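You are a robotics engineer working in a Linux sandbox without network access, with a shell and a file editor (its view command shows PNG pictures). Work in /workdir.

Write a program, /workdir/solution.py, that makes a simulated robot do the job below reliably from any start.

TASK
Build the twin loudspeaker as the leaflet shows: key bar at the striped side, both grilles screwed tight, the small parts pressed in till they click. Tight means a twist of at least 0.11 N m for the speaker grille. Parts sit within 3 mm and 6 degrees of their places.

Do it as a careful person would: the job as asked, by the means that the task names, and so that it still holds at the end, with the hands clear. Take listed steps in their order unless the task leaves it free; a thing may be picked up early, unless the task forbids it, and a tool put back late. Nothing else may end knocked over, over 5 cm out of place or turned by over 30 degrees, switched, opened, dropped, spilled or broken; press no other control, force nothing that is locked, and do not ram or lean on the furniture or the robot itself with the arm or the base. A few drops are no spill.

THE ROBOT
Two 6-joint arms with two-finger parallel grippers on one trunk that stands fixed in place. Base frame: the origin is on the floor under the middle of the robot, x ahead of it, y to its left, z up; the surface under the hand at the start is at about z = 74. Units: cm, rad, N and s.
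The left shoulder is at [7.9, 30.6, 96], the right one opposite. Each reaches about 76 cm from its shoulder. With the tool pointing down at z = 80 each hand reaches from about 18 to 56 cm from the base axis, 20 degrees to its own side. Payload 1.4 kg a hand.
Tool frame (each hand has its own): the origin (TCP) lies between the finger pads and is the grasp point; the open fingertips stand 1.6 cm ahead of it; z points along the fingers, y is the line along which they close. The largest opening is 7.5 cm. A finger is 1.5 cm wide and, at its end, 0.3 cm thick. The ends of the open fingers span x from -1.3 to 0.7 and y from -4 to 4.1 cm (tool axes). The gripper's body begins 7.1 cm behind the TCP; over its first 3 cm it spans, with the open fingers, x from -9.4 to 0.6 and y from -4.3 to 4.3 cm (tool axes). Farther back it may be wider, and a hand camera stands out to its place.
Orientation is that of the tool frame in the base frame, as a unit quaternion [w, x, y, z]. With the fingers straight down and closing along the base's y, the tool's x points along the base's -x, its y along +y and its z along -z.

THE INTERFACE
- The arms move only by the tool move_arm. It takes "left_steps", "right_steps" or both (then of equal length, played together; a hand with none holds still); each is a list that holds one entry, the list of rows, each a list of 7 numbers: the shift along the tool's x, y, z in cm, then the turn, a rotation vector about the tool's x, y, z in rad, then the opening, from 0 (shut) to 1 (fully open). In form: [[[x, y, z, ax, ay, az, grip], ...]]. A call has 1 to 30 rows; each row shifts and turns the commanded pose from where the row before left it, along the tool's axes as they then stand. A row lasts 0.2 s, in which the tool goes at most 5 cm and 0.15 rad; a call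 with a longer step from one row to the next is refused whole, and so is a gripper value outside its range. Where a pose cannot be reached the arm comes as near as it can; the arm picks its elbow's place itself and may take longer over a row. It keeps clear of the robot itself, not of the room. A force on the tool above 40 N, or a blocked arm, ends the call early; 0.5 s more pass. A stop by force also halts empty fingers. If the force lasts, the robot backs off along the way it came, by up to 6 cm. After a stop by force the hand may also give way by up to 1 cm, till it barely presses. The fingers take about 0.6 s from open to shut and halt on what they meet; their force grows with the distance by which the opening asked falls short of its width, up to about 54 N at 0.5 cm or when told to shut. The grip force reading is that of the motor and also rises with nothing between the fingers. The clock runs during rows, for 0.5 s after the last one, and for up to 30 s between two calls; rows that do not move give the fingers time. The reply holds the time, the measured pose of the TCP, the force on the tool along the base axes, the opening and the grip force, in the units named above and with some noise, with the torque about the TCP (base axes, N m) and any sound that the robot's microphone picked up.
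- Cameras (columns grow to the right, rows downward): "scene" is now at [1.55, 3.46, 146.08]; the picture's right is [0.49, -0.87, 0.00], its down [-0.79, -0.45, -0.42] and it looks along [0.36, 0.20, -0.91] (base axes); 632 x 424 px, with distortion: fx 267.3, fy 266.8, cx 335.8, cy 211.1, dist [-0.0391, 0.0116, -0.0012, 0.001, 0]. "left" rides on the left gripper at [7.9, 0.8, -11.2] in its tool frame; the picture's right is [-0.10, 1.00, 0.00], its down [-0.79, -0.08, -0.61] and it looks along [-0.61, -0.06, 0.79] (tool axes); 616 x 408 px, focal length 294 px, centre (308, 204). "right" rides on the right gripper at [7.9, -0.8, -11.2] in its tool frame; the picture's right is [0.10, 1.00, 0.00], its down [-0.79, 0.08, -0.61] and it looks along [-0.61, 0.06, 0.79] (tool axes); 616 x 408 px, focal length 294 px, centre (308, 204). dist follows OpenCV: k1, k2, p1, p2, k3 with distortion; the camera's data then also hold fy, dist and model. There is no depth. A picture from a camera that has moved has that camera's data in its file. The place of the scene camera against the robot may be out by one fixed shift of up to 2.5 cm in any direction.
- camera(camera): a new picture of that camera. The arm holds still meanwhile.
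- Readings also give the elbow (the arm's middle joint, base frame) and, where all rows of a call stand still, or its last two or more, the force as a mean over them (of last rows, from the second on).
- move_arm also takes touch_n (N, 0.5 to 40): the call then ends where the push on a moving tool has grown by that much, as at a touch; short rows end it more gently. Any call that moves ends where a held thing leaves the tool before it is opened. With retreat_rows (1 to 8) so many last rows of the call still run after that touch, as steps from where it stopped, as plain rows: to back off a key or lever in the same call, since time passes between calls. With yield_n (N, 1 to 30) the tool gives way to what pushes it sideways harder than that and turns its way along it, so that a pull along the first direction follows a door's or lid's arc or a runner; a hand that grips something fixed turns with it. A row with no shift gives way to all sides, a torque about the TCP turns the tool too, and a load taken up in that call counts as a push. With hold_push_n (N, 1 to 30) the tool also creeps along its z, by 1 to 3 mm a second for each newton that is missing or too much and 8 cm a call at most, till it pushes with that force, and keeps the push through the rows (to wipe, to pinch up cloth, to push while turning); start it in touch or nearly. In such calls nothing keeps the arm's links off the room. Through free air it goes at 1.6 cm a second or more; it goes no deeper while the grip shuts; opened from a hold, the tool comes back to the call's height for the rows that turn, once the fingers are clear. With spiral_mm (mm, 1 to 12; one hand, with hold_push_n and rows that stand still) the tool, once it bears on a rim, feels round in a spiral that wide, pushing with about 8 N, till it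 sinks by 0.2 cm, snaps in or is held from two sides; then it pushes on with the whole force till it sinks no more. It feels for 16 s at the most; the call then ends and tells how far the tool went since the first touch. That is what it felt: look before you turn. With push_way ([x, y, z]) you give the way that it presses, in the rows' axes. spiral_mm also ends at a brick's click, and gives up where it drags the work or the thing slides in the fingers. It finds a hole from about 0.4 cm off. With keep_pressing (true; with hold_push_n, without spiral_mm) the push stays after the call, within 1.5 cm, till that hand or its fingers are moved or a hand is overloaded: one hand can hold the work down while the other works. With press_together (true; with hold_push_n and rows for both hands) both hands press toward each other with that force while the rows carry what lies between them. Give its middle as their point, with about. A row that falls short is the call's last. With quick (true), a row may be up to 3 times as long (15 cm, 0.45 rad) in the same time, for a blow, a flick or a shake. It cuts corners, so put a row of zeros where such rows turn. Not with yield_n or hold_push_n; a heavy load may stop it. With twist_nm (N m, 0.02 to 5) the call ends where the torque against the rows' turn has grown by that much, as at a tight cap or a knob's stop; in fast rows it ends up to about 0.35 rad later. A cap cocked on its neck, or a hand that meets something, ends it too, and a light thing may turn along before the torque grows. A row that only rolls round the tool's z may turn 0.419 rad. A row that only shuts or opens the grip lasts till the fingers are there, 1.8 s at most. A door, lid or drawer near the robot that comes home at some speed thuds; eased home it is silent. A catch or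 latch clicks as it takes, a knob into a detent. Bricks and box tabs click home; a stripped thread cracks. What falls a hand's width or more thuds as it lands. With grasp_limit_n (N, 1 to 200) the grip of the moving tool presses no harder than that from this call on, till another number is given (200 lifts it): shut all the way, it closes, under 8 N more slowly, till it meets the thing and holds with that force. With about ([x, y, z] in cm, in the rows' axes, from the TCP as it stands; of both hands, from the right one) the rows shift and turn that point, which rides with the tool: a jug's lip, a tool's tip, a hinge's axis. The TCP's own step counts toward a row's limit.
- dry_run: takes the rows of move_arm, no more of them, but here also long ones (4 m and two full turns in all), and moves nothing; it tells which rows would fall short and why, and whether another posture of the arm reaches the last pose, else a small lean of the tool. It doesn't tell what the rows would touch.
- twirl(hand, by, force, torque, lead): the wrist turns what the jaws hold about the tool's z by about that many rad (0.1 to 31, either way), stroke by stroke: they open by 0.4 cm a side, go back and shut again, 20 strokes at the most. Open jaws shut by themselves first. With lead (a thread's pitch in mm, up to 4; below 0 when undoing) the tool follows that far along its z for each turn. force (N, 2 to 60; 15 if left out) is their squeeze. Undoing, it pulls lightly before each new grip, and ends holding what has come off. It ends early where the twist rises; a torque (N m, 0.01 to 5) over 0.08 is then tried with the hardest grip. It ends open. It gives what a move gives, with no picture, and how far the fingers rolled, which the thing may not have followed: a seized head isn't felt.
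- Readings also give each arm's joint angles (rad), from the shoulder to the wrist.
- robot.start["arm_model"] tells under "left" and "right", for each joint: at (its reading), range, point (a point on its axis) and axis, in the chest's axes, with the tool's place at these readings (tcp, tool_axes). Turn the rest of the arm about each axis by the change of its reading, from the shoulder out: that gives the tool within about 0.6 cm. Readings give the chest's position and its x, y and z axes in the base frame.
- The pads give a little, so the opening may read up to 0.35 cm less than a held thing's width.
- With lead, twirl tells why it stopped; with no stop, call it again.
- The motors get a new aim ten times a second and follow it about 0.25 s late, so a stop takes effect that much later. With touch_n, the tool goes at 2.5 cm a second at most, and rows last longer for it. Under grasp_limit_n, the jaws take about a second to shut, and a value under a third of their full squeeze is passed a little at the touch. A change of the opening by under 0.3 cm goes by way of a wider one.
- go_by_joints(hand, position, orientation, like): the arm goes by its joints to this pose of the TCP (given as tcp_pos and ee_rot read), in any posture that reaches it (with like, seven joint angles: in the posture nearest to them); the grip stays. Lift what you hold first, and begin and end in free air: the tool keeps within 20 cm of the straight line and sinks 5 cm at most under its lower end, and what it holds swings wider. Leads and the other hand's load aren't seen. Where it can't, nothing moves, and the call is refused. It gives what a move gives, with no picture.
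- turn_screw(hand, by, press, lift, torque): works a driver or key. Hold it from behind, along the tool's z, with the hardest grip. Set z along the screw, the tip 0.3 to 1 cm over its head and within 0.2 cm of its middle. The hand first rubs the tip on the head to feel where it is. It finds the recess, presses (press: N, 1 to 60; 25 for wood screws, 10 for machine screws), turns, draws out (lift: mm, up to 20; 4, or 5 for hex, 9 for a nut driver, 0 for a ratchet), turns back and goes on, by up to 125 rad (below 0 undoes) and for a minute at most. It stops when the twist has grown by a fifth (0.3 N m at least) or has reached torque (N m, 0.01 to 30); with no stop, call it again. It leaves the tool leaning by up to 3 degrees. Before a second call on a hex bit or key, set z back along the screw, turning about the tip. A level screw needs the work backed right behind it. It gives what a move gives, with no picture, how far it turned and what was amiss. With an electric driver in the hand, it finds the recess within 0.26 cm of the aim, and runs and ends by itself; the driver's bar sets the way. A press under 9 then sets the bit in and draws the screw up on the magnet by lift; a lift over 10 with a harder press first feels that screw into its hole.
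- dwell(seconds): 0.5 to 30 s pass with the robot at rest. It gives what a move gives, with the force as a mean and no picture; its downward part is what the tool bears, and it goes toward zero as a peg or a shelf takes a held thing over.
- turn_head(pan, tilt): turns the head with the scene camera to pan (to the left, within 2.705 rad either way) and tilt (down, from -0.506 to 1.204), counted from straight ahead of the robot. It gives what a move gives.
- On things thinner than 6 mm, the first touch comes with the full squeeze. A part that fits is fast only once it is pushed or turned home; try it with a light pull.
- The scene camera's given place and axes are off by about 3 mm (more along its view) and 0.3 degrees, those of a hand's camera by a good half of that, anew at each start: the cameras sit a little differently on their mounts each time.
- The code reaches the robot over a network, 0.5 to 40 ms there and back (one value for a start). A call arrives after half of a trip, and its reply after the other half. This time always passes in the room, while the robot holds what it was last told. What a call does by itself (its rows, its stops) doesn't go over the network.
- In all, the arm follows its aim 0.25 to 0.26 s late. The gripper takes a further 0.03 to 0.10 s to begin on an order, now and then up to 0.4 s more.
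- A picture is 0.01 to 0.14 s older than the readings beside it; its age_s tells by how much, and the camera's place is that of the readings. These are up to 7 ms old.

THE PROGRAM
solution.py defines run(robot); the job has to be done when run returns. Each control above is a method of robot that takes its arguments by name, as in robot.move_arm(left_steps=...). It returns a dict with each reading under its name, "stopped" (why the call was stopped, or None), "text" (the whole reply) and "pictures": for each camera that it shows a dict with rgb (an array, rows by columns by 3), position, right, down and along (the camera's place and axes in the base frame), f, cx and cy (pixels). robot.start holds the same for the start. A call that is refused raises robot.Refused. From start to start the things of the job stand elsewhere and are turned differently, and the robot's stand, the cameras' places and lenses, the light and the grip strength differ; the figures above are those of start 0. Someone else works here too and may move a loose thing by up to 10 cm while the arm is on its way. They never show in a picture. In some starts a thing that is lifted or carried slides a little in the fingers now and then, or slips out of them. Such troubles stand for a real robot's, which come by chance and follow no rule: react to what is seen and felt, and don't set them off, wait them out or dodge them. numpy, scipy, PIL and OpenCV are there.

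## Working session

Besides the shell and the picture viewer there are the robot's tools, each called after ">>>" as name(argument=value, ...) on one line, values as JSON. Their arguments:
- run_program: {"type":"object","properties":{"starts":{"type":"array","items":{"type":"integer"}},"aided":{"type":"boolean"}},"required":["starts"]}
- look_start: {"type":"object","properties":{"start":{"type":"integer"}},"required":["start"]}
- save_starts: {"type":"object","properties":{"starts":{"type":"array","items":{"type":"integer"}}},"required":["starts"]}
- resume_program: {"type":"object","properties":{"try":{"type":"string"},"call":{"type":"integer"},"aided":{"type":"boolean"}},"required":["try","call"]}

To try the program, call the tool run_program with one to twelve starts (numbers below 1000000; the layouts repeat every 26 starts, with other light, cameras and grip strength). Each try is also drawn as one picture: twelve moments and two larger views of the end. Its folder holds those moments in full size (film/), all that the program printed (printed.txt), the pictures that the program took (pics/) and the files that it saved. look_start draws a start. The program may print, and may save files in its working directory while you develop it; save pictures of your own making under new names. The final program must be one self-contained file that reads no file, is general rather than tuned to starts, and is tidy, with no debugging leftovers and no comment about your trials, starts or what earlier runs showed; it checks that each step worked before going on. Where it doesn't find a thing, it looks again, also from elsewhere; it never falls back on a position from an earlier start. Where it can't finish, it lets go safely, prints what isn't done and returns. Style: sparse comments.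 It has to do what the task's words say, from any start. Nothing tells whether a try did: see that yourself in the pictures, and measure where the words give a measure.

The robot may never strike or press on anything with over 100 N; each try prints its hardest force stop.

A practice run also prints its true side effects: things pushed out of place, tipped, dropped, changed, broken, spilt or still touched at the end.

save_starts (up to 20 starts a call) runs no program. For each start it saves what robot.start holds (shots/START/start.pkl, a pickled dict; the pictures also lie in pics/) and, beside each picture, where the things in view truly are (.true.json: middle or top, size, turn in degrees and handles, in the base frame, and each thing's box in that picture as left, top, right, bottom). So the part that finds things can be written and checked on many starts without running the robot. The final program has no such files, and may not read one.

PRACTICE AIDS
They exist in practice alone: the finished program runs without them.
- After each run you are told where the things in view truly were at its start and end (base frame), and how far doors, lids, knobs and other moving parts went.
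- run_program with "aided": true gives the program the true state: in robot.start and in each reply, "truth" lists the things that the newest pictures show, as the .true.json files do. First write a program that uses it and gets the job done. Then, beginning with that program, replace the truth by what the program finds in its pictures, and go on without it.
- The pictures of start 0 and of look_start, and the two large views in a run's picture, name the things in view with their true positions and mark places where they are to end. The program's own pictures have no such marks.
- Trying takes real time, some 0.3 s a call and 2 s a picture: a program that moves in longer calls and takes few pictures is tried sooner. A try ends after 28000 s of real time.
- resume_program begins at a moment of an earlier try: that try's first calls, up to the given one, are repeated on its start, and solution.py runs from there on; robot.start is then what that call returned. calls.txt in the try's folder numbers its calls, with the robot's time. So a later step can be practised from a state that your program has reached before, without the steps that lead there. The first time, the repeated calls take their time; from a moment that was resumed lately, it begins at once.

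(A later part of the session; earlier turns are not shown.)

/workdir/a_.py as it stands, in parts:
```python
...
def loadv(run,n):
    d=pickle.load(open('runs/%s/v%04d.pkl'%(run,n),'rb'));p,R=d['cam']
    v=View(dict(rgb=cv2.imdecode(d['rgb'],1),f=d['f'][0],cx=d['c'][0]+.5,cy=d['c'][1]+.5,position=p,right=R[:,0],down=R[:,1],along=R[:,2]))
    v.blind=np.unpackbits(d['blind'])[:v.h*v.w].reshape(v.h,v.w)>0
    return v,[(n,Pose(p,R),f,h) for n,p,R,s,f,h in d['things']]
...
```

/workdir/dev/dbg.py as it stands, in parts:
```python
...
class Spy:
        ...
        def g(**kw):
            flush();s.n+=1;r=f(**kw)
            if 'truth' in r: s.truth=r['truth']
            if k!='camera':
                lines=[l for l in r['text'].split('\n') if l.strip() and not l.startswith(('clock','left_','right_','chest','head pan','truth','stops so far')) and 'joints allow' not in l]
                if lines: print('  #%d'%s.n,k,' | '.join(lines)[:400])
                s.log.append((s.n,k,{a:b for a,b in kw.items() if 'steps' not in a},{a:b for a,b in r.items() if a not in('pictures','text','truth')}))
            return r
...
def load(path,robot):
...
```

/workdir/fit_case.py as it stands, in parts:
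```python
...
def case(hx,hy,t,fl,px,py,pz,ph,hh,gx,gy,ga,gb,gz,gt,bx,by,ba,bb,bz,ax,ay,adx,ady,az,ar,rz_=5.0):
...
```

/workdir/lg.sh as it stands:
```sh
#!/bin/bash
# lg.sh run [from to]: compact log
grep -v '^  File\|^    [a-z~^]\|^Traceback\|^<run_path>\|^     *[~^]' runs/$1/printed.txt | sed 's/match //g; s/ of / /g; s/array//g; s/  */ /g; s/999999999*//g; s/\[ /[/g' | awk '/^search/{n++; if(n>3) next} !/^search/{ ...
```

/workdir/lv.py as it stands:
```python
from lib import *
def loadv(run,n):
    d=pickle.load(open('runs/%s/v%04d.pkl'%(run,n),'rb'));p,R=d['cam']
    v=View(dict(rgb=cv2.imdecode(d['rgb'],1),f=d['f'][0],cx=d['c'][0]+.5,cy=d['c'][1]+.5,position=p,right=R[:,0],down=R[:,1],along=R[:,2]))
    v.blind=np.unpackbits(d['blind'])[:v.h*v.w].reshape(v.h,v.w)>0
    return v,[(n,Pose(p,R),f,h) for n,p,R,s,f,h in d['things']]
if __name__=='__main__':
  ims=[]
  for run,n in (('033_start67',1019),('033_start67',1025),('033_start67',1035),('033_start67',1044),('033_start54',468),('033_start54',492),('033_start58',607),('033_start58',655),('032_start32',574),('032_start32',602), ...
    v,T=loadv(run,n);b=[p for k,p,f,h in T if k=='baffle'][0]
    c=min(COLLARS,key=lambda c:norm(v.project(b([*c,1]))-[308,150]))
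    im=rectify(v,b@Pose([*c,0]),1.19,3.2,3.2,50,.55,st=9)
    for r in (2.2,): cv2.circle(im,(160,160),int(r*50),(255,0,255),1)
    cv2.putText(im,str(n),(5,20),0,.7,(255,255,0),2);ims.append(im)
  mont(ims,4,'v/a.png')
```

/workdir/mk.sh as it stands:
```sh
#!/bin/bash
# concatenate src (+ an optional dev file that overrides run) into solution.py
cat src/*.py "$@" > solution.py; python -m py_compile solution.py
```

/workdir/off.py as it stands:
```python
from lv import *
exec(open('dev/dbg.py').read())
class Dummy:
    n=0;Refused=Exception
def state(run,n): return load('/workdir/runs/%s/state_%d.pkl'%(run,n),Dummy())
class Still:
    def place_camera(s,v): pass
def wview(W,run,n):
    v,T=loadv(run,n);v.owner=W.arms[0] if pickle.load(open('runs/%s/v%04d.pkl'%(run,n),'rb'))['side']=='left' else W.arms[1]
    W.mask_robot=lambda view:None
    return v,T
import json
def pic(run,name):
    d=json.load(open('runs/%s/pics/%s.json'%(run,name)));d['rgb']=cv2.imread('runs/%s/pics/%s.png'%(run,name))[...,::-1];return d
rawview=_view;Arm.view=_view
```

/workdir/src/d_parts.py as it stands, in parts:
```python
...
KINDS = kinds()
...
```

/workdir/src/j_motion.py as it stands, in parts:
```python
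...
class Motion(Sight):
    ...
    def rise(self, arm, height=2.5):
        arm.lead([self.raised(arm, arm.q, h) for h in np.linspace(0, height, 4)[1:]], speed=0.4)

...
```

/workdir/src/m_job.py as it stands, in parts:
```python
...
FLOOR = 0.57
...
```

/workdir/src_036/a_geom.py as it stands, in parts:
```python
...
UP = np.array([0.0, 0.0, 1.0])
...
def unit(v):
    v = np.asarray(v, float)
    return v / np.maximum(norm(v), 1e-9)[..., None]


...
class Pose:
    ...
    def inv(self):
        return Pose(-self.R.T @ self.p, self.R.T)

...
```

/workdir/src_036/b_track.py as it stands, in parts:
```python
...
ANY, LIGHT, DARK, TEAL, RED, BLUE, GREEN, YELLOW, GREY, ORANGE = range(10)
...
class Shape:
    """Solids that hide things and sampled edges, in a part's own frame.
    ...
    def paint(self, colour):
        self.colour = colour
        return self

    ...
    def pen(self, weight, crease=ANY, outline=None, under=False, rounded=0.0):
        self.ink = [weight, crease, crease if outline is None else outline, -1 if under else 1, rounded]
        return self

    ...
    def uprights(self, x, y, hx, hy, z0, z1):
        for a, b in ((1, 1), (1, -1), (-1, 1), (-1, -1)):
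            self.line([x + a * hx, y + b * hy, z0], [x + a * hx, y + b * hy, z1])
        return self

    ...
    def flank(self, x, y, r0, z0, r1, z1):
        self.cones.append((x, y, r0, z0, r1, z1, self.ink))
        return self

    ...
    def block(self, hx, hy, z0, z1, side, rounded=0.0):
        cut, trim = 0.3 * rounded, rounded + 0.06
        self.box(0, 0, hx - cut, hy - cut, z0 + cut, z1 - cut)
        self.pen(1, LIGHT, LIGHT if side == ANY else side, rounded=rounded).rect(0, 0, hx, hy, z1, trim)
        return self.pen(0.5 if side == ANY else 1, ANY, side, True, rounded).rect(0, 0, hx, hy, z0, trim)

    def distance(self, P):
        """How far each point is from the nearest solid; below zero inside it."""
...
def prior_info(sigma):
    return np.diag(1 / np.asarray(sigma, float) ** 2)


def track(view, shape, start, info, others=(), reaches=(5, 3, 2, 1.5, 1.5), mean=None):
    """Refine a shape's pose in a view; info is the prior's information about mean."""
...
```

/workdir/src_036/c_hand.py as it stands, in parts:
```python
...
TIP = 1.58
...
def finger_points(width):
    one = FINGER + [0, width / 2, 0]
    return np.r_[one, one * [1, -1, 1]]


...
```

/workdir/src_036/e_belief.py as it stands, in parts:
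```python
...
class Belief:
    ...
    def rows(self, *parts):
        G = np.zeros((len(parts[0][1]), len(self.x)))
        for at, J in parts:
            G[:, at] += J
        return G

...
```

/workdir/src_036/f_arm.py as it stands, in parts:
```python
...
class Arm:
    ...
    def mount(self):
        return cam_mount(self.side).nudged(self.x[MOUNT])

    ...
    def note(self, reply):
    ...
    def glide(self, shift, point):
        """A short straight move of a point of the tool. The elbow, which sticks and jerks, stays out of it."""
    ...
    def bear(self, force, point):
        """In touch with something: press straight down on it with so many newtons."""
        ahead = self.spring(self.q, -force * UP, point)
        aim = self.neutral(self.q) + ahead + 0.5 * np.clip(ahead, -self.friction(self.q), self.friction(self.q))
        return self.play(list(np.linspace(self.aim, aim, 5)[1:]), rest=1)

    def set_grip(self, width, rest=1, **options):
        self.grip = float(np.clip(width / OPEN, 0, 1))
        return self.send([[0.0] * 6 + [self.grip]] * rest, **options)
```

```bash
cd /workdir && cat > padcal2.py <<'EOF'
from off import *
D=pickle.load(open('padcal.pkl','rb'))
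V=[(loadv(r,n)[0],r,n,Pose(cp,cR),Pose(lp,lR),[(KINDS[a].shape,Pose(cp,cR) if a=='case' else Pose(p,R),-.012 if a=='case' else .05) for a,p,R in oth]) for r,n,cp,cR,lp,lR,oth in D[::1]]
for v,*_ in V: v.tone=None;v.rgb=None
def make(hx,hy,z0,z1,r,ru,crease=LIGHT):
    S=Shape(0.2).paint("foam").block(hx,hy,z0,z1,ANY,r).pen(0.5)
    if ru==0: return S.uprights(0,0,hx,hy,z0+.1,z1-.1)
    for a in(1,-1):
        for b in (1,-1): S.flank(a*(hx-ru),b*(hy-ru),ru,z0+r+.05,ru,z1-r-.05)
    return S
def test(*a):
    S=make(*a);rows=[]
    for v,r,n,cp,loc,oth in V:
        f=track(v,S,cp@loc,prior_info([.4,.4,.4,.08,.08,.1]),oth,(3,2,1.5,1.5))
        l=cp.inv@f.pose;eye=cp.inv(v.cam.p)-l.p;az=abs(np.degrees(np.arctan2(eye[0],-eye[1])))
        up=l.R[:,2];h=unit(eye*[1,1,0])
        rows.append((az,f.match,(l([0,0,1])[2]-1-FLOOR)*10,np.degrees(up@h),(l([0,0,1])[1]-3.8)*10,np.degrees(np.arcsin(unit(eye)[2]))))
    R=np.array(rows);R=R[R[:,1]>.6]
    print(a,' '.join('| n%d m%.2f z%+.1f(%.1f) tilt%+.1f y%+.1f'%(k.sum(),R[k,1].mean(),np.median(R[k,2]),R[k,2].std(),np.median(R[k,3]),np.median(R[k,4])) for k in (R[:,0]<20,(R[:,0]>=20)&(R[:,0]<60),R[:,0]>=60)),flush=True)
if __name__=='__main__':
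  for a in [(2.5,1.2,.05,1.95,.05,0),(2.5,1.2,0,2,.12,0),(2.5,1.2,0,2,.12,.12),(2.5,1.2,0,2,.2,.2),(2.5,1.2,0,2,.05,.12),(2.45,1.2,.05,1.95,.05,0),(2.5,1.2,.05,1.95,.05,.15),(2.47,1.17,.03,1.97,.05,0)]: test(*a)
EOF
python padcal2.py; grep -h -A1 'fit pad\|shift pad' runs/03[67]*/printed.txt | grep width | sed 's/.*width//' | awk '{print $1,$3}' | sort | tr '\n' ';'
```

```text
(2.5, 1.2, 0.05, 1.95, 0.05, 0) | n12 m0.90 z-0.2(0.6) tilt+1.4 y+0.8 | n38 m0.87 z-0.7(0.6) tilt+0.9 y+1.1 | n76 m0.89 z-0.4(0.6) tilt+0.5 y+0.0
(2.5, 1.2, 0, 2, 0.12, 0) | n12 m0.87 z-0.0(0.5) tilt+1.5 y+0.5 | n38 m0.84 z-0.1(0.9) tilt+1.1 y+0.8 | n76 m0.87 z-0.1(0.8) tilt+0.4 y-0.1
(2.5, 1.2, 0, 2, 0.12, 0.12) | n12 m0.89 z+0.2(0.5) tilt+1.8 y+0.0 | n38 m0.85 z+0.0(0.6) tilt+1.1 y+0.6 | n76 m0.88 z-0.0(0.7) tilt+0.9 y-0.1
(2.5, 1.2, 0, 2, 0.2, 0.2) | n12 m0.90 z+1.5(0.7) tilt+1.9 y-0.6 | n38 m0.85 z+1.8(1.0) tilt+1.3 y-0.7 | n76 m0.87 z+1.5(1.0) tilt+0.6 y-0.4
(2.5, 1.2, 0, 2, 0.05, 0.12) | n12 m0.89 z-0.3(0.6) tilt+1.7 y+0.2 | n38 m0.87 z-0.9(0.8) tilt+0.7 y+0.1 | n76 m0.90 z-1.0(0.8) tilt+0.8 y+0.3
(2.45, 1.2, 0.05, 1.95, 0.05, 0) | n12 m0.88 z+1.9(1.6) tilt+0.7 y-1.3 | n37 m0.85 z-0.6(1.0) tilt+1.2 y+1.0 | n76 m0.87 z+0.2(0.9) tilt+1.7 y+0.1
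(2.5, 1.2, 0.05, 1.95, 0.05, 0.15) | n12 m0.92 z+0.0(0.7) tilt+1.4 y+0.5 | n38 m0.89 z-0.2(0.6) tilt+0.7 y+0.1 | n76 m0.90 z-0.3(0.7) tilt+0.6 y+0.1
(2.47, 1.17, 0.03, 1.97, 0.05, 0) | n12 m0.90 z+1.3(0.7) tilt+2.0 y-0.8 | n38 m0.86 z+1.1(1.1) tilt+1.3 y+0.3 | n76 m0.87 z+1.4(1.0) tilt+0.2 y-0.5
2.32 2.4;2.32 2.4;2.32 2.4;2.33 2.4;2.35 2.4;4.89 5.0;4.91 5.0;4.91 5.0;4.92 5.0;4.92 5.0;4.92 5.0;4.92 5.0;4.92 5.0;4.92 5.0;4.92 5.0;4.92 5.0;4.93 5.0;4.93 5.0;4.93 5.0;4.93 5.0;4.93 5.0;4.93 5.0;4.93 5.0;4.93 5.0;4.94 5.0;4.94 5.0;4.94 5.0;4.94 5.0;4.94 5.0;4.95 5.0;4.95 5.0;4.95 5.0;4.95 5.0;4.95 5.0;4.95 5.0;4.97 5.0;4.97 5.0;
```

```bash
cd /workdir && cat > aims.py <<'EOF'
from off import *
import sys
A=pickle.load(open('runs/%s/aims.pkl'%sys.argv[1],'rb'));lo,hi=int(sys.argv[2]),int(sys.argv[3])
np.set_printoptions(precision=2,suppress=True,linewidth=200)
p=None
for n,side,ok,aim,q,bias,F,T in A:
    if lo<=n<=hi:
        print(n,side[0],int(ok),'lag',np.degrees(aim-q),'dq',np.degrees(q-p) if p is not None else np.degrees(q).round(),'F',F)
        p=q
EOF
python aims.py 037_start127 216 262
```

```text
216 r 1 lag [-0.04  0.48 -0.   -0.12  0.17 -0.06] dq [ 51.  41.  95.  27. 110.  47.] F [-2.3 -2.5  2. ]
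217 r 1 lag [-0.03 -1.01 -0.08  0.14  0.06 -0.  ] dq [ 0.02 -0.18  0.07 -0.24 -0.02 -0.03] F [ 3.1  4.3 -2.4]
219 r 1 lag [-0.03  1.57 -0.14 -0.76  0.05 -0.08] dq [ 0.03  0.26  0.04 -0.49 -0.03  0.09] F [-1.6 -2.2  3.7]
220 r 1 lag [-0.06  0.96  0.46  0.76 -0.38  0.03] dq [ 0.07  0.26  0.27 -0.02 -0.12 -0.04] F [1.3 1.5 2.8]
221 r 1 lag [ 0.01  0.08  0.11  0.08 -0.08 -0.01] dq [-0.01 -0.06  0.   -0.03 -0.01 -0.  ] F [1.4 2.3 0.7]
223 r 1 lag [-0.03 -1.09  0.04 -0.18 -0.04  0.02] dq [ 0.06 -0.83 -0.01  1.15  0.05 -0.01] F [ 0.9  0.1 -1.9]
224 r 1 lag [ 0.07 -0.44 -0.05 -0.51  0.37  0.05] dq [-0.07  0.02  0.05 -0.51  0.05  0.28] F [-1.8  0.5  0.5]
225 r 1 lag [-0.01 -0.24 -0.06 -0.4   0.5   0.11] dq [ 0.03 -0.03  0.03 -0.34  0.06 -0.1 ] F [-0.4 -0.3 -0.9]
227 r 1 lag [-0.03  1.53  0.18 -1.1   0.27  0.01] dq [ 0.01  0.49 -0.2  -0.44  0.33  0.03] F [-2.8 -2.8  3.3]
228 r 1 lag [-0.02  0.97  0.28  0.81 -0.34 -0.06] dq [ 0.03  0.25  0.46 -0.05 -0.18  0.04] F [-0.3 -0.9  3.3]
229 r 1 lag [ 0.02  0.08  0.13  0.09 -0.05  0.  ] dq [-0.02 -0.06 -0.01 -0.05 -0.04 -0.02] F [-0.2  0.2 -0.2]
231 r 1 lag [-0.   -1.01  0.11 -0.02 -0.09 -0.01] dq [ 0.01 -0.87 -0.06  0.95  0.05 -0.  ] F [ 1.2  1.5 -1.9]
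232 r 1 lag [ 0.02  0.51  0.03 -0.15 -0.19 -0.06] dq [-0.02  0.14 -0.01 -0.55 -0.2   0.04] F [-3.1 -4.9  1.6]
234 r 1 lag [-0.02  1.17 -0.02 -0.49 -0.33 -0.1 ] dq [ 0.01  0.86  0.04 -0.73 -0.01  0.03] F [-0.8 -1.5  3.9]
235 r 1 lag [ 0.01  1.26  0.67  0.79 -0.45  0.05] dq [-0.   -0.04  0.07 -0.03 -0.05 -0.07] F [1.3 2.7 5.6]
236 r 1 lag [ 0.03  0.05  0.19 -0.04 -0.13 -0.07] dq [-0.03 -0.03 -0.08  0.11  0.05  0.05] F [0.6 0.9 0.2]
238 r 1 lag [-0.07 -1.16 -0.02  0.28 -0.09  0.01] dq [ 0.07 -0.68  0.07  0.62  0.04 -0.07] F [ 1.5  2.5 -2.1]
239 r 1 lag [ 0.02 -0.32 -0.04  0.08  0.49  0.05] dq [-0.04 -0.11  0.02 -0.68  0.21 -0.06] F [ 1.7  3.7 -0.3]
240 r 1 lag [-0.18 -0.25 -0.09  0.13  0.14 -0.01] dq [-0.09  0.01  0.07  0.47 -0.06  0.01] F [1.2 0.9 0.3]
241 r 1 lag [-0.07 -0.21 -0.04  0.    0.4   0.17] dq [ 0.03 -0.01  0.   -0.02  0.15  0.26] F [-0.6 -0.2 -1.3]
242 r 1 lag [-0.04 -0.21 -0.02 -0.08  0.46  0.19] dq [ 0.02  0.   -0.01  0.02  0.15  0.11] F [ 0.3 -0.9 -0.5]
244 r 1 lag [-0.05  1.82 -0.09 -1.06  0.26  0.12] dq [ 0.05  0.18  0.05 -0.58  0.29 -0.08] F [-2.4 -1.7  5.8]
245 r 1 lag [-0.05  0.71  0.63  0.84 -0.23 -0.01] dq [ 0.05  0.51  0.11 -0.05 -0.3  -0.02] F [0.5 0.4 1.7]
246 r 1 lag [-0.04  0.22 -0.21  0.46 -0.14 -0.  ] dq [ 0.05 -0.2   0.32 -0.39  0.08 -0.01] F [0.2 0.2 1.4]
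248 r 1 lag [-0.04 -0.86 -0.1   0.39 -0.05 -0.  ] dq [ 0.04 -0.96  0.01  0.81  0.02  0.01] F [ 1.3  1.7 -1.5]
249 r 1 lag [ 0.06  0.56 -0.09  0.54 -0.23  0.17] dq [-0.07  0.12  0.04 -0.02 -0.52 -0.19] F [-2.4 -3.8  1.7]
251 r 1 lag [-0.05  1.26 -0.08 -0.62 -0.48 -0.02] dq [ 0.06  0.84  0.03 -0.81 -0.08  0.06] F [-1.1 -0.4  3.7]
252 r 1 lag [-0.1   1.16  0.73  0.76 -0.54  0.1 ] dq [ 0.1   0.05  0.    0.01  0.05 -0.13] F [-1.7 -3.5  4.1]
253 r 1 lag [ 0.06  0.11  0.14  0.08 -0.09  0.04] dq [-0.06 -0.09 -0.03 -0.01  0.04 -0.05] F [-0.3 -1.9  0.2]
255 r 1 lag [ 0.07 -1.03  0.01  0.11 -0.07 -0.01] dq [-0.04 -0.83  0.01  0.84  0.05  0.05] F [ 1.4  1.1 -2.2]
256 r 1 lag [-0.23  0.74 -0.36  0.29  0.09  0.02] dq [-0.31  0.66 -1.5   0.87 -0.08 -0.03] F [-3.4 -2.7  0.8]
257 r 1 lag [-0.24  0.88 -0.13  0.05  0.03  0.01] dq [-0.21  0.06  0.02 -0.04  0.02 -0.02] F [-0.9 -0.1  2.2]
259 r 1 lag [-0.26  1.87 -0.07 -1.31  0.25 -0.02] dq [ 0.19  0.63  0.03 -0.17  0.21  0.01] F [-2.  -2.9  5.5]
260 r 1 lag [-0.03  1.09  0.56  0.72 -0.23  0.03] dq [ 0.02  0.17  0.17  0.01 -0.27 -0.04] F [0.9 2.9 3.5]
261 r 1 lag [-0.09  0.19  0.1   0.07 -0.1  -0.01] dq [ 0.08 -0.15  0.01  0.    0.05 -0.01] F [2.8 4.6 0.3]
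```

```bash
cd /workdir && cat src/c_hand.py && cat > gap.py <<'EOF'
from off import *
import sys
def gaps(run,st,ns):
    W=state(run,st)
    for n in ns:
        d=pickle.load(open('runs/%s/v%04d.pkl'%(run,n),'rb'));arm=W.arms[d['side']=='right'];T=d['things']
        tool=Pose(*d['cam'])@arm.mount.inv;case=[Pose(t[1],t[2]) for t in T if t[0]=='case'][0];held=[t for t in T if t[5]][0]
        w=float(sys.argv[1]);F=finger_points(w);g=KINDS['case'].shape.distance(case.inv(tool(F)));i=g.argmin()
        print(n,'held',case.inv(held[1]),'finger gap %.2f at'%g[i],F[i],case.inv(tool(F[i])),'body %.2f'%(KINDS['case'].shape.distance(case.inv(tool(arm.body)))-arm.room).min())
gaps('037_start127',310,[218,222,230,237,247,254,262,295])
gaps('037_start127',310,[352,361,374,383,394,402])
EOF
python gap.py 4.93
```

```text
# ---------------------------------------------------------------- the hand

OPEN = 7.5
TIP = 1.58


def finger_shape(width):
    """The outlines of both fingers as their own camera sees them."""
    S = Shape(0.14).pen(1, DARK)
    outer = [(0.593, 0.31, 1.4), (0.593, 0.782, -1.2), (0.593, 2.041, -4.2)]
    inner = [(-4.483, 0.189, -3), (-2.554, 0.088, -0.6), (-1.704, 0.046, 0.4), (-0.777, 0.013, 1.2)]
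    for s in (1, -1):
        for line in (outer, inner, [(0.593, 0.24, 1.503), (0.593, 0.02, 1.503)]):
            P = ((np.array(line) + [0, width / 2, 0]) * [1, s, 1])[::-s]
            for a, b in zip(P, P[1:]):
                S.line(a, b, 0.01)
    return S


def gripper_mask(view, mount, width):
    """The pixels of a hand camera that its own gripper covers."""
    mask = np.zeros((view.h, view.w), np.uint8)
    mask[284:] = 1
    tip = [(0.6, 0, 1.5), (0.6, 0.28, 1.5), (-0.4, 0, 1.55), (-0.4, 0.28, 1.55)]
    mid = [(0.6, 0.1, -1.2), (0.6, 0.78, -1.2), (-1.68, 0.05, 0.4), (-3.05, 0.12, -1.2)]
    root = [(0.6, 2.3, -4.8), (0.6, 2.65, -5.5), (0.6, 2.65, -7), (0.6, 0.3, -5.5), (-6.6, 0.3, -5.5)]
    for s in (1, -1):
        for part in (tip + mid, mid + root):
            pts = (np.array(part) + [0, width / 2, 0]) * [1, s, 1]
            cv2.fillConvexPoly(mask, cv2.convexHull(np.rint(view.lens(mount.inv(pts))).astype(np.int32)), 1)
    return cv2.dilate(mask, np.ones((3, 3), np.uint8)) > 0


def finger_surface():
    pts = []
    for i, z in enumerate(np.r_[np.arange(TIP, -3, -0.22), -3.3, -3.8, -4.3, -4.8, -5.4, -6]):
        back = np.interp(z, [-7, -5.5, 0.4, 1.2, TIP], [-7.2, -6.6, -1.7, -0.8, -0.45])
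        thick = np.interp(z, [-5.5, -1.2, TIP], [2.6, 0.78, 0.28])
        xs = np.linspace(back, 0.6, 2 if i % 3 else int(min(2.5 + (0.6 - back) / 0.8, 6)))
        pts += [(x, thick, z) for x in xs] + [(x, 0, z) for x in (back, 0.6)]
    return np.array(pts)


FINGER = finger_surface()


def finger_points(width):
    one = FINGER + [0, width / 2, 0]
    return np.r_[one, one * [1, -1, 1]]


def body_points(side):
    """Points of the gripper's body, wrist and camera, and how much room each needs around it."""
    body = [(x, y, -7.1) for x in (-9.4, -7, -4.5, -2, 0.7) for y in (-5.5, -3.3, -1.1, 1.1, 3.3, 5.5)]
    body += [(x, y, -10.2) for x in (-9.4, 0.7) for y in (-5.5, 0, 5.5)]
    wrist = [(-4.4, 0, z) for z in (-14, -18, -22, -26)]
    lens = cam_mount(side)([(x, y, z) for x in (-1.2, 1.2) for y in (-1.2, 1.2) for z in (-2.4, 0)])
    return np.r_[body, wrist, lens, [(2, 0, -13), (5, 0, -12.6)]], np.r_[[0.5] * 36, [5] * 4, [0.1] * 8, 1.2, 1.2]
218 held [-5.01  3.81  1.58] finger gap 0.11 at [-2.18 -3.06 -0.18] [-1.96  5.47  4.97] body 4.67
222 held [-4.94  3.68  1.17] finger gap 0.12 at [-2.55  2.46 -0.62] [-7.41  5.49  5.08] body 4.27
230 held [-4.9   3.7   1.18] finger gap 0.13 at [-2.55  3.14 -0.62] [-8.04  5.5   5.1 ] body 4.27
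237 held [-5.05  3.75  1.17] finger gap 0.10 at [-2.55 -3.14 -0.62] [-1.89  5.56  5.09] body 4.28
247 held [-4.92  3.79  1.19] finger gap 0.09 at [-2.36  3.1  -0.4 ] [-7.99  5.49  4.86] body 4.25
254 held [-5.    3.64  1.2 ] finger gap 0.17 at [-2.55 -3.14 -0.62] [-1.84  5.45  5.11] body 4.29
262 held [-4.89  3.73  1.19] finger gap 0.08 at [-2.55  3.14 -0.62] [-8.04  5.56  5.08] body 4.27
295 held [-5.03  3.81  1.13] finger gap 0.02 at [-2.36  2.46 -0.4 ] [-7.46  5.56  5.01] body 4.48
352 held [4.98 3.66 1.27] finger gap 0.02 at [-2.18 -3.06 -0.18] [8.01 5.56 4.93] body 4.70
361 held [4.91 3.68 1.25] finger gap 0.00 at [-2.18  3.06 -0.18] [1.85 5.58 4.88] body 4.69
374 held [4.99 3.69 1.24] finger gap 0.02 at [-2.18  3.06 -0.18] [1.91 5.56 4.87] body 4.69
383 held [4.95 3.73 1.23] finger gap 0.00 at [-2.18  3.06 -0.18] [1.87 5.58 4.88] body 4.69
394 held [4.98 3.56 1.25] finger gap 0.17 at [-2.18  3.06 -0.18] [1.9  5.41 4.9 ] body 4.73
402 held [4.9  3.76 1.16] finger gap -0.01 at [-2.18  3.06 -0.18] [1.84 5.59 4.84] body 4.60
```

```bash
cd /workdir && cat > ins.sh <<'EOF'
#!/bin/bash
# ins.sh kind runs : insertion summaries
k=$1; shift
for r in "$@"; do echo "== $r"; W=300 ./lg.sh $r | awk -v k="fit $k" 'index($0,"fit ")==1{p=(index($0,k)==1)} /^shift|^== state/{p=0} p' | grep '^fit\|aligned\|lowered\|urged\|^ down \[\|bore\|snap\|pressed\|blocked' | sed 's/\] \[[^]]*\]/]/; s/ to [0-9.-]* / /; s/\] [0-9]*$/]/; s/#[0-9]* move_arm heard: //; s/ aligned /\nA/; s/ lowered /L/; s/ urged /U/; s/ pressed /P/; s/ blocked /X/; s/ bore /B/; s/ down /D/; s/^fit/\nfit/' | tr '\n' '~' | sed 's/~~/\n/g; s/~/ /g' | cut -c1-${W:-230}; echo; done
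EOF
chmod +x ins.sh; ./ins.sh radio 037_start105 037_start109 037_start120 037_start127 036_start27 036_start30 036_start35 036_start39;  ./ins.sh amplifier 037_start105 037_start109 037_start120 037_start127; ./ins.sh battery 037_start105 037_start109 037_start120 037_start127
```

```text
== 037_start105
 fit radio at 32.7, -7.8 left pitch 10 cost 0.4 short 0.0
A[0.52 0.32 7. ] L[0.14 0.44 3.68] U4 [-0.14 0.64 3.03] U7 [-0.06 0.59 1.83] X[0.33 0.54 2.29]
A[0.41 0.5 8.14] L[0.34 0.63 2.17] U4 [0.15 0.73 1.98] U7 [-0.07 0.83 1.08] X[0.58 0.61 1.95]
A[0.11 0.69 7.59] L[0.59 0.82 1.93] U4 [0.52 0.75 1.84] U7 [0.28 0.92 1.04] X[0.68 0.76 1.87]
A[-0.07 -0.64 7.96] L[-0.21 0.21 1.72] B6 [-0.34 0.46 1.41]  snap B12 [-0.69 0.71 -1.68] P2 [-0.11 2.05 -0.46] P7 [-0.23 2.56 -1.29] P13 [-0.48 2.77 -2.57] 

== 037_start109
 fit radio at 39.9, -33.6 right pitch 10 cost 0.8 short 0.0
A[-0.47 -0.09 8.84] L[-0.61 -0.4 2.03] U4 [-0.22 0.05 1.05]  snap U7 [-0.62 -0.58 -1.86] P2 [-1.09 -1. 0.64] P7 [-1.45 -1.41 -1.06] P13 [-2.11 -1.44 -3.23] 

== 037_start120
 fit radio at 51.4, -40.2 right pitch 10 cost 1.1 short 0.0
A[0.2 -0.44 6.85] L[0.53 0.87 2.44] U4 [0.45 0.69 1.5 ]  snap U7 [0.2 0.07 -1.4 ] P2 [0.93 1.49 -0.01] P7 [1.03 1.44 -1.81] P13 [0.61 1.02 -3.23] 

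== 037_start127
 fit radio at 41.9, -10.3 right pitch 10 cost 0.4 short 0.0
A[0.45 0.2 7.47] L[0.7 0.43 3.38] U4 [0.41 0.69 2.78] U7 [0.24 0.72 1.16] X[0.57 0.62 1.96]
A[0.17 -0.22 7.7 ] L[0.17 -0.35 1.86] B6 [-0.14 -0.11 1.17]  snap B12 [-0.65 0.24 -1.9 ] P2 [0.74 1.34 -0.14] P7 [0.98 1.24 -1.23] P13 [0.57 0.79 -2.37] 

== 036_start27
 fit radio at 32.5, -7.9 left pitch 10 cost 0.4 short 0.0
A[-0.23 0.32 7.76] L[0.73 0.61 2.68] U4 [0.75 0.6 2.57] U7 [0.34 0.81 1.56] X[0.75 0.54 2.47]
A[0.37 0.17 7.51] L[0.43 0.22 2.41] U4 [0.44 0.17 2.42] U7 [-0.1 0.18 1.14] X[0.29 0.22 1.82]
A[-0.25 0.02 7.64] L[0.65 1.21 1.82] B6 [0.36 1.06 1.54]  snap B12 [-0.31 1.25 -2.13] P2 [1.47 2.14 -1.04] P7 [1.2 2.2 -1.66] P13 [0.81 2.23 -2.89] 

== 036_start30
 fit radio at 44.7, 4.1 right pitch 26 cost 1.0 short 0.0
A[0.44 -0.21 7.44] L[0.58 0.21 2.67] U4 [-0.06 0.55 1.97] U7 [-0.55 0.72 -0.28] B6 [-0.69 0.97 -0.31]  snap B12 [-1.2 0.93 -4.07] P2 [-3.17 -0.86 -1.24] P7 [-3.88 -0.95 -2.5 ] P13 [-4.63 -1.15 -3.79] 

== 036_start35
 fit radio at 46.6, -11.2 left pitch 18 cost 2.8 short 0.0
fit radio at 31.9, -8.0 left pitch 26 cost 1.7 short 0.0
A[-0.34 0.44 6.56] L[-0.23 0.43 3.05] U4 [-0.16 -0.13 2.42] U7 [-0.33 -0.43 -0.01] X[-0.13 0.49 1.33]
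A[0.47 0.32 7.4 ] L[-0.42 1.15 1.28] B6 [-0.37 0.06 0.37]  snap B12 [-0.25 -0.51 -2.64] P2 [-0.34 -0.13 -0.63] P7 [-0.72 -0.24 -0.89] P13 [-1.29 -0.02 -2.06] 

== 036_start39
 fit radio at 32.1, 0.2 left pitch 10 cost 0.3 short 0.0
A[-0.45 -0.22 7.95] L[-0.32 -0.03 2.83] U4 [-0.44 0.04 2.42] U7 [-0.7 0.2 0.67] X[0.14 0.19 2.09]
A[0.05 0.1 7.39] L[-0.12 0.25 1.64] B6 [-0.15 0.29 0.64]  snap B12 [-1.12 0.4 -2.82] P2 [-2.93 1.87 -0.98] P7 [-3.37 2.04 -1.79] P13 [-3.34 2.2 -2.92] 

== 037_start105
 fit amplifier at 50.0, 36.0 left pitch 10 cost 0.4 short 0.0
A[-0.33 0.27 10. ] L[1.73 -1.17 6.29] U3.5 [1.69 -1.15 6.15] X[2.13 -1.32 6.82]
A[-0.25 0.33 9.48] L[0.45 -0.31 1.35] D[0.35 -0.19 -0.4 ] B3 [0.3 -0.18 -0.38] 

== 037_start109
 fit amplifier at 42.3, 54.0 left pitch 10 cost 0.3 short 0.0
A[-0.32 0.15 8.85] L[1.77 -0.99 6.54] U3.5 [1.72 -1.09 6.55] X[2.01 -1.29 7.22]
A[-0.17 0.45 9.41] L[-0.31 0.31 0.15] D[-0.19 0.24 0.09] B3 [-0.19 0.28 0.08] 

== 037_start120
 fit amplifier at 45.6, 46.1 left pitch 10 cost 0.5 short 0.0
A[0.3 0.13 9.92] L[-0.58 0.61 0. ] D[-0.57 0.66 -0.03] B3 [-0.64 0.74 -0.08] 

== 037_start127
 fit amplifier at 54.4, 18.2 left pitch 10 cost 0.4 short 0.0
A[0.09 -0.43 10.41] L[0.63 -1.03 1.42] D[0.61 -1.04 -0.47] B3 [0.5 -0.98 -0.57] 

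== 037_start105
 fit battery at 59.1, 15.0 left pitch 18 cost 0.9 short 0.0
A[-0.33 -0.33 9.91] L[0.76 0.18 1.44] D[0.74 0.12 0.58] B3 [0.56 0.36 0.58] 

== 037_start109
 fit battery at 63.1, 23.5 left pitch 26 cost 1.5 short 0.1
A[-0.27 -1.03 9.88] L[-0.13 -0.19 6.29] U3.5 [-0.23 -0.04 6.38] X[-0.27 -0.24 6.78]
A[-0.11 -0.47 10.81] L[0.87 0.45 6.28] U3.5 [0.68 0.94 6.21] X[1.17 0.28 6.71]
A[-0.55 1.32 10.6 ] L[0.86 0.94 6.32] U3.5 [1.19 1.22 6.38] X[1.65 0.94 6.68]
A[0.53 -1.64 11.28] L[0.24 -2.14 2.34] B3 [-0.08 -1.95 2.23] 

== 037_start120
 fit battery at 33.8, 46.4 left pitch 10 cost 0.1 short 0.0
A[-0.06 0.18 9.33] L[0.09 -0.06 1.06] D[0.05 -0.07 0.75] B3 [0.05 -0.07 0.75] 

== 037_start127
 fit battery at 31.9, 15.6 left pitch 10 cost 0.5 short 0.0
A[0.73 0.79 9.98] L[0.61 0.15 1.79] D[0.7 0.12 1.24] B3 [0.54 -0.21 1.42] 
```

```bash
cd /workdir && grep -B8 -A8 'heard: pop' runs/*/printed.txt | cut -c1-190 | grep -v 'hosts' | head -50; for k in yellow white red; do W=330 ./ins.sh $k 033_start54 033_start58 037_start105 037_start109 037_start120 | grep -v '^$\|X\[' | sed 's/P\([0-9]*\) \[[^ ]* [^ ]* /P\1[/g' | cut -c1-150 | grep -v '^==' | paste - - | sed 's/at [0-9., -]*//; s/cost [0-9.]*//'; done
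```

```text
runs/032_start32/printed.txt-fit rivet at 38.1, 2.2 left pitch 10 cost 0.5 short 0.2
runs/032_start32/printed.txt-  grip miss [-0.71 -0.14 -0.45]  width 1.26 of 1.4 26.0 536
runs/032_start32/printed.txt-  aligned [-0.17 -0.42 16.42] [0.06 0.01 0.76] 544
runs/032_start32/printed.txt-  lowered [0.37 0.35 7.13] [0.38 0.68 0.73] to 5.549999999999999 545
runs/032_start32/printed.txt-  #546 move_arm heard: snap
runs/032_start32/printed.txt-  down [-1.27  0.78  0.78] [0.57 1.59 0.71] 546
runs/032_start32/printed.txt:  #547 move_arm heard: pop
runs/032_start32/printed.txt-== state rivet after call 551 real 718 s, cpu 76
runs/032_start32/printed.txt-fit driver at 38.4, -20.8 left pitch 33 cost 1.6 short 0.4
runs/032_start32/printed.txt-  grip miss [-0.46  0.53  0.31]  width 4.3 of 4.4 22.0 558
runs/032_start32/printed.txt-  aligned [-0.24  0.18 25.22] [-0.01  0.31  0.53] 565
runs/032_start32/printed.txt-  lowered [ 0.44  0.19 15.23] [0.22 0.74 0.45] to 15.600000000000001 566
--
runs/036_start30/printed.txt-  grip miss [-0.29  0.46 -0.12]  width 2.52 of 2.7 22.8 1034
runs/036_start30/printed.txt-  aligned [ 0.01  0.14 29.83] [ 0.29  0.02 -2.38] 1047
runs/036_start30/printed.txt-  lowered [ 0.5   0.35 21.35] [-0.08  0.26 -2.4 ] to 20.5 1048
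runs/036_start30/printed.txt-  down [ 0.31 -0.42  1.67] [-0.21  0.23 -0.38] 1050
runs/036_start30/printed.txt-  #1051 move_arm heard: snap
runs/036_start30/printed.txt-  bore 3 [-0.06 -0.65  1.12] [-1.2 -1.7  2.6] 1051
runs/036_start30/printed.txt:  #1052 move_arm heard: pop
runs/036_start30/printed.txt-  pressed 2 [0.7  1.86 1.27] [-1.3 -1.4  1.2] 1060
runs/036_start30/printed.txt-  #1061 move_arm heard: snap
runs/036_start30/printed.txt-  pressed 7 [ 0.6   1.43 -0.48] [-1.6 -1.5  6.2] 1061
runs/036_start30/printed.txt-== state tube after call 1064 real 2243 s, cpu 294
runs/036_start30/printed.txt-search ['tweeter'] [45.  42.  74.8] 4.56
runs/036_start30/printed.txt-search ['tweeter'] [36.  39.  74.8] 2.64
 fit yellow right pitch 10  short 0.1	A[-0.45 -0.03 9.69] L[0.23 -0.18 1.77] B3 [0.08 -0.29 1.51] P2[2.1 ] P7[0.31]  snap P13[-1.59] 
 fit yellow left pitch 10  short 0.1	A[0.08 -0.04 10.66] L[-0.24 0.06 2. ] B3 [-0.46 0.26 1.41] P2[2.85] P7[1.51]  snap P13[0.26] 
 fit yellow right pitch 18  short 0.2	A[-0.84 -2.08 10.6 ] L[-0.74 -1.94 3.53] B3 [-0.93 -2.13 3.34] P2[2.42] P7[0.66]  snap P13[-1.27] 
 fit yellow left pitch 46  short 0.2	A[0.1 0.05 10.31] L[1.05 -0.5 2.21] B3 [1.39 -0.47 1.97] P2[2.81] P7[1.59] P13[-0.25] P20[-1.15] P27[-3.01] P2[1.33] P7[0.61]  snap P13[0.03] 
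 fit yellow left pitch 10  short 0.1	A[0.27 -0.23 11.15] L[0.2 -0.13 3.44] B3 [0.08 -0.07 3.37] P2[2.1 ] P7[1.3 ] P13[-0.28] P20[-1.21] P27[-2.91]  snap P2[1.37] P7[0.83] 
 fit white right pitch 18  short 0.2	fit white at 34.0, -3.9 right pitch 10 cost 0.2 short 0.1
A[0.4 0.14 10.17] L[-0.26 -0.22 0.83] B3 [-0.04 -0.26 0.55]  snap 	 fit white left pitch 10  short 0.1
A[-0.05 0.24 10.36] L[-1.39 0.49 1.78] B3 [-1.47 0.46 1.55] P2[2.53] P7[1.47]  snap P13[-0.14] 	 fit white left pitch 10  short 0.1
A[-0.53 0.17 10.36] L[-0.67 0.23 1.77] B3 [-0.81 0.35 1.39] P2[2.35] P7[1.51]  snap P13[0.19] 	 fit white right pitch 10  short 0.1
A[0.05 0.37 10.89] L[-0.25 -0.59 1.91] B3 [-0.06 -0.49 1.66] P2[2.76] P7[1.22]  snap P13[-1.01] 	 fit white right pitch 10  short 0.1
A[-0.15 -0.39 9.76] L[-0.35 -1.03 0.66] B3 [-0.38 -0.84 0.38] P2[1.95] P7[0.27]  snap P13[-1.93] 	
 fit red right pitch 10  short 0.1	A[0.31 0.2 11.1 ] L[-0.32 -0.39 1.11] B3 [-0.36 -0.57 0.78]  snap 
 fit red left pitch 10  short 0.1	A[0.18 -0.06 10.97] L[1.52 -0.48 4.15] B3 [0.25 0.38 1.85] P2[2.65] P7[0.81]  snap P13[-0.49] 
 fit red left pitch 10  short 0.1	A[0.16 0.28 11.05] L[-0.13 0.15 1.53] B3 [-0.31 0.24 1.23] P2[2.37] P7[1.24]  snap P13[0.09] 
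 fit red left pitch 10  short 0.1	A[0.24 -0.14 10.77] L[0.31 -0.33 1.38] B3 [0.26 -0.19 1.2 ] P2[3.04] P7[1.66]  snap P13[0.65] 
 fit red right pitch 10  short 0.1	A[0.21 0.18 10.54] L[0.19 -0.23 1.78] B3 [0.34 -0.24 1.46]  snap P2[2.45] P7[1.53] P13[0.22] 
```

```bash
cd /workdir && cat > dev/t4.py <<'EOF'
def run(robot):
    robot=Spy(robot);W=load('/workdir/runs/037_start120/state_1217.pkl',robot);arm=W.arms[1]
    np.set_printoptions(precision=3)
    A=[a for a in pickle.load(open('/workdir/runs/037_start120/aims.pkl','rb')) if a[0]==1238][-1]
    arm.note(robot.start);arm.aim=A[3];arm.bias=A[5];arm.grip=0;robot.n=1238;tip=[0,0,TIP]
    def tell(tag):
        r=robot.camera(camera='right');print(tag,[(t['name'][:3],t['centre']) for t in r['truth'] if 'button' in t['name']],'tip',arm.tool(tip),arm.force,arm.width)
    print([t for t in robot.start.get('truth',[]) if 'red' in t['name']])
    tell('start');arm.bear(0,tip);tell('eased');arm.set_grip(2.4,3);tell('open')
    arm.glide(1.5*UP,tip);tell('up');arm.set_grip(0,4);arm.glide(-1.0*UP,tip);tell('down')
    for f in (3,7,13,20,27,34):
        arm.bear(f,tip);tell('press %d'%f)
    arm.bear(0,tip);tell('eased');arm.glide(1.5*UP,tip);arm.set_grip(3,3);tell('end')
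EOF
./mk.sh dev/dbg.py dev/t4.py
```

```text
(no output)
```

>>> resume_program(try="037_start120", call=1238, aided=true)

```text
start 120: the program ran to its end; ended at 1795 s after 27 calls; force stops 0; side effects: none; picture: runs/038_start120/film.png
truly, at the start (base frame, cm): speaker case middle [52.4, 3.5, 76.5], turned -89.0 degrees; battery pack middle [33.8, 46.3, 74.9], turned 8.0 degrees; amplifier board middle [63.2, 27.0, 74.7], turned -119.0 degrees; damping pad middle [65.3, 39.3, 75.0], turned 94.0 degrees; damping pad middle [51.5, 50.4, 75.0], turned -51.0 degrees; baffle plate middle [37.6, 31.4, 74.7], turned -25.0 degrees; speaker driver middle [31.0, 0.8, 75.5], turned 107.0 degrees; speaker driver middle [33.5, -17.0, 75.5], turned 166.0 degrees; radio module middle [51.3, -40.2, 74.7], turned 172.0 degrees; push rivet middle [67.6, 12.0, 75.0], turned 130.0 degrees; push rivet middle [43.2, -28.1, 75.0], turned 14.0 degrees; push rivet middle [63.3, -1.3, 75.0], turned -106.0 degrees; push rivet middle [57.7, -43.0, 75.0], turned -160.0 degrees; speaker grille middle [43.6, -21.6, 74.6], turned -102.0 degrees; speaker grille middle [47.8, -47.6, 74.6], turned 61.0 degrees; tweeter middle [39.4, -0.2, 75.1], turned 14.0 degrees
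truly, at the end (base frame, cm): speaker case middle [35.7, 14.1, 76.5], turned -29.0 degrees; battery pack middle [30.8, 15.2, 75.5], turned -29.0 degrees; amplifier board middle [39.3, 10.5, 75.6], turned -29.0 degrees; damping pad middle [41.9, 15.0, 75.6], turned 152.0 degrees; damping pad middle [33.2, 19.9, 75.6], turned 151.0 degrees; baffle plate middle [35.7, 14.1, 79.1], turned -29.0 degrees; push rivet middle [46.5, 13.1, 78.6], turned 157.0 degrees; push rivet middle [29.2, 22.7, 78.6], turned 83.0 degrees; push rivet middle [42.3, 5.4, 78.6], turned -145.0 degrees; push rivet middle [24.9, 15.0, 78.6], turned -93.0 degrees; speaker grille middle [30.7, 18.2, 79.6], turned 129.0 degrees; speaker grille middle [41.9, 12.0, 79.6], turned -46.0 degrees; tweeter middle [37.3, 16.9, 78.8], turned 34.0 degrees; bass tube middle [35.5, 13.6, 77.8], turned -144.0 degrees; red button middle [29.5, 13.2, 80.0], turned -43.0 degrees; white button middle [31.9, 11.8, 79.8], turned -104.0 degrees
[]
start [] tip [29.725 13.367 79.873] [-0.6 -2.1  3.7] 1.26
eased [] tip [29.712 13.391 79.912] [ 0.5 -0.4  1.2] 1.26
  #1242 move_arm heard: snap
open [] tip [29.714 13.389 79.912] [0.4 1.3 0.3] 2.36
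up [] tip [29.622 13.263 81.065] [-1.6 -0.9 -1.6] 2.36
down [] tip [29.634 13.287 80.802] [-4.5 -9.5  0.6] 0.01
press 3 [] tip [29.634 13.271 80.776] [2.6 5.  5.4] 0.01
press 7 [] tip [29.645 13.242 80.663] [-0.5 -0.1  8.3] 0.01
press 13 [] tip [29.638 13.186 80.529] [-2.2 -3.2 12.4] 0.01
press 20 [] tip [29.608 13.14  80.399] [ 0.8  0.6 20.1] 0.01
press 27 [] tip [29.52  12.943 80.12 ] [ 1.2  0.8 27.8] 0.01
  #1259 move_arm stopped in row 5 (right hand): the arm was blocked (hand on something outside); the commanded pose is now the measured one
press 34 [] tip [29.623 13.249 80.754] [0.4 1.  3.8] 0.01
eased [] tip [29.632 13.261 80.769] [0.9 0.7 4.3] 0.01
end [] tip [29.412 12.844 81.225] [-0.5 -0.1 -1.5] 3.03
```

```bash
cd /workdir && cat > dev/t4.py <<'EOF'
MODE='B'
def run(robot):
    robot=Spy(robot);W=load('/workdir/runs/037_start120/state_1217.pkl',robot);arm=W.arms[1]
    np.set_printoptions(precision=3)
    A=[a for a in pickle.load(open('/workdir/runs/037_start120/aims.pkl','rb')) if a[0]==1238][-1]
    arm.note(robot.start);arm.aim=A[3];arm.bias=A[5];arm.grip=0;robot.n=1238;tip=[0,0,TIP]
    def tell(tag):
        r=robot.camera(camera='right');print(tag,[(t['name'][:3],t['centre']) for t in r['truth'] if 'red' in t['name'] or 'white' in t['name']],len(r['truth']),'tip',arm.tool(tip),arm.force,arm.width)
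    tell('start')
    if MODE=='B':
        for f in (6,12,18): arm.bear(f,tip);tell('bore %d'%f)
        arm.bear(3,tip)
    if MODE=='C': arm.bear(0,tip);arm.glide(.15*UP,tip)
    if MODE=='D': arm.bear(0,tip);arm.set_grip(0,4,grasp_limit_n=3)
    tell('eased');arm.set_grip(2.4,3);tell('open')
    arm.glide(1.5*UP,tip);tell('up');arm.set_grip(0,4);arm.glide(-1.0*UP,tip);tell('down')
    for f in (3,7,13,20):
        arm.bear(f,tip);tell('press %d'%f)
    arm.bear(0,tip);tell('eased');arm.glide(1.5*UP,tip);arm.set_grip(3,3);W.rise(arm,5);tell('end')
EOF
./mk.sh dev/dbg.py dev/t4.py
```

```text
(no output)
```

>>> resume_program(try="037_start120", call=1238, aided=true)

```text
start 120: the program ran to its end; ended at 1798 s after 30 calls; force stops 0; side effects: none; picture: runs/039_start120/film.png
truly, at the start (base frame, cm): speaker case middle [52.4, 3.5, 76.5], turned -89.0 degrees; battery pack middle [33.8, 46.3, 74.9], turned 8.0 degrees; amplifier board middle [63.2, 27.0, 74.7], turned -119.0 degrees; damping pad middle [65.3, 39.3, 75.0], turned 94.0 degrees; damping pad middle [51.5, 50.4, 75.0], turned -51.0 degrees; baffle plate middle [37.6, 31.4, 74.7], turned -25.0 degrees; speaker driver middle [31.0, 0.8, 75.5], turned 107.0 degrees; speaker driver middle [33.5, -17.0, 75.5], turned 166.0 degrees; radio module middle [51.3, -40.2, 74.7], turned 172.0 degrees; push rivet middle [67.6, 12.0, 75.0], turned 130.0 degrees; push rivet middle [43.2, -28.1, 75.0], turned 14.0 degrees; push rivet middle [63.3, -1.3, 75.0], turned -106.0 degrees; push rivet middle [57.7, -43.0, 75.0], turned -160.0 degrees; speaker grille middle [43.6, -21.6, 74.6], turned -102.0 degrees; speaker grille middle [47.8, -47.6, 74.6], turned 61.0 degrees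; tweeter middle [39.4, -0.2, 75.1], turned 14.0 degrees
truly, at the end (base frame, cm): speaker case middle [35.7, 14.1, 76.5], turned -29.0 degrees; baffle plate middle [35.7, 14.0, 79.1], turned -29.0 degrees; push rivet middle [46.5, 13.1, 78.6], turned 157.0 degrees; push rivet middle [29.2, 22.7, 78.6], turned 83.0 degrees; push rivet middle [42.3, 5.4, 78.6], turned -145.0 degrees; push rivet middle [24.9, 15.0, 78.6], turned -93.0 degrees; speaker grille middle [30.7, 18.2, 79.6], turned 129.0 degrees; speaker grille middle [41.9, 12.0, 79.6], turned -46.0 degrees; tweeter middle [37.3, 16.9, 78.8], turned 34.0 degrees; bass tube middle [35.5, 13.6, 77.8], turned -144.0 degrees; red button middle [29.5, 13.1, 80.0], turned -43.0 degrees; white button middle [32.0, 11.8, 79.8], turned -104.0 degrees; yellow button middle [34.4, 10.4, 79.8], turned 66.0 degrees; volume knob middle [37.9, 8.5, 80.1], turned -138.0 degrees; pin holder middle [54.0, -20.0, 74.6], turned -90.0 degrees
start [('red', [29.5, 13.2, 80.0]), ('whi', [31.9, 11.8, 79.8])] 15 tip [29.725 13.367 79.873] [-0.6 -2.1  3.7] 1.26
bore 6 [('red', [29.5, 13.2, 79.9]), ('whi', [31.9, 11.8, 79.8])] 15 tip [29.699 13.317 79.775] [-3.2 -5.6  5.6] 1.26
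bore 12 [('red', [29.5, 13.2, 79.9]), ('whi', [31.9, 11.8, 79.8])] 15 tip [29.71  13.305 79.671] [ 1.3  3.  13.7] 1.26
bore 18 [('red', [29.5, 13.2, 79.9]), ('whi', [31.9, 11.8, 79.8])] 15 tip [29.696 13.249 79.537] [ 0.1  0.3 19.1] 1.26
eased [('red', [29.5, 13.2, 79.9]), ('whi', [31.9, 11.8, 79.8])] 15 tip [29.674 13.381 79.827] [-2.  -4.7  3.7] 1.26
  #1248 move_arm heard: snap
open [('red', [29.5, 13.1, 80.0]), ('whi', [32.0, 11.8, 79.8])] 15 tip [29.631 13.4   79.816] [-0.8 -0.5  4.6] 2.35
up [('red', [29.5, 13.1, 80.0]), ('whi', [32.0, 11.8, 79.8])] 15 tip [29.445 13.185 81.004] [ 1.5  2.4 -1.3] 2.35
down [('red', [29.5, 13.1, 80.0]), ('whi', [32.0, 11.8, 79.8])] 15 tip [29.602 13.374 80.795] [-0.8 -1.3  2.4] 0.0
press 3 [('red', [29.5, 13.1, 80.0]), ('whi', [32.0, 11.8, 79.8])] 15 tip [29.592 13.36  80.768] [2.2 4.1 4.7] 0.0
press 7 [('red', [29.5, 13.1, 80.0]), ('whi', [32.0, 11.8, 79.8])] 15 tip [29.594 13.312 80.682] [1.5 3.2 8.4] 0.0
press 13 [('red', [29.5, 13.1, 80.0]), ('whi', [32.0, 11.8, 79.8])] 15 tip [29.56  13.312 80.555] [-1.1 -2.6 13.2] 0.0
press 20 [('red', [29.5, 13.1, 80.0]), ('whi', [32.0, 11.8, 79.8])] 15 tip [29.549 13.243 80.417] [-1.3 -2.5 20.4] 0.0
eased [('red', [29.5, 13.1, 80.0]), ('whi', [32.0, 11.8, 79.8])] 15 tip [29.637 13.371 80.824] [ 0.4 -0.1  1.9] 0.0
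end [('red', [29.5, 13.1, 80.0]), ('whi', [32.0, 11.8, 79.8])] 15 tip [29.651 13.347 87.116] [-6.  -9.  -1.8] 3.01
```

```bash
cd /workdir && sed -i "s/^MODE='B'/MODE='C'/" dev/t4.py && ./mk.sh dev/dbg.py dev/t4.py
```

```text
(no output)
```

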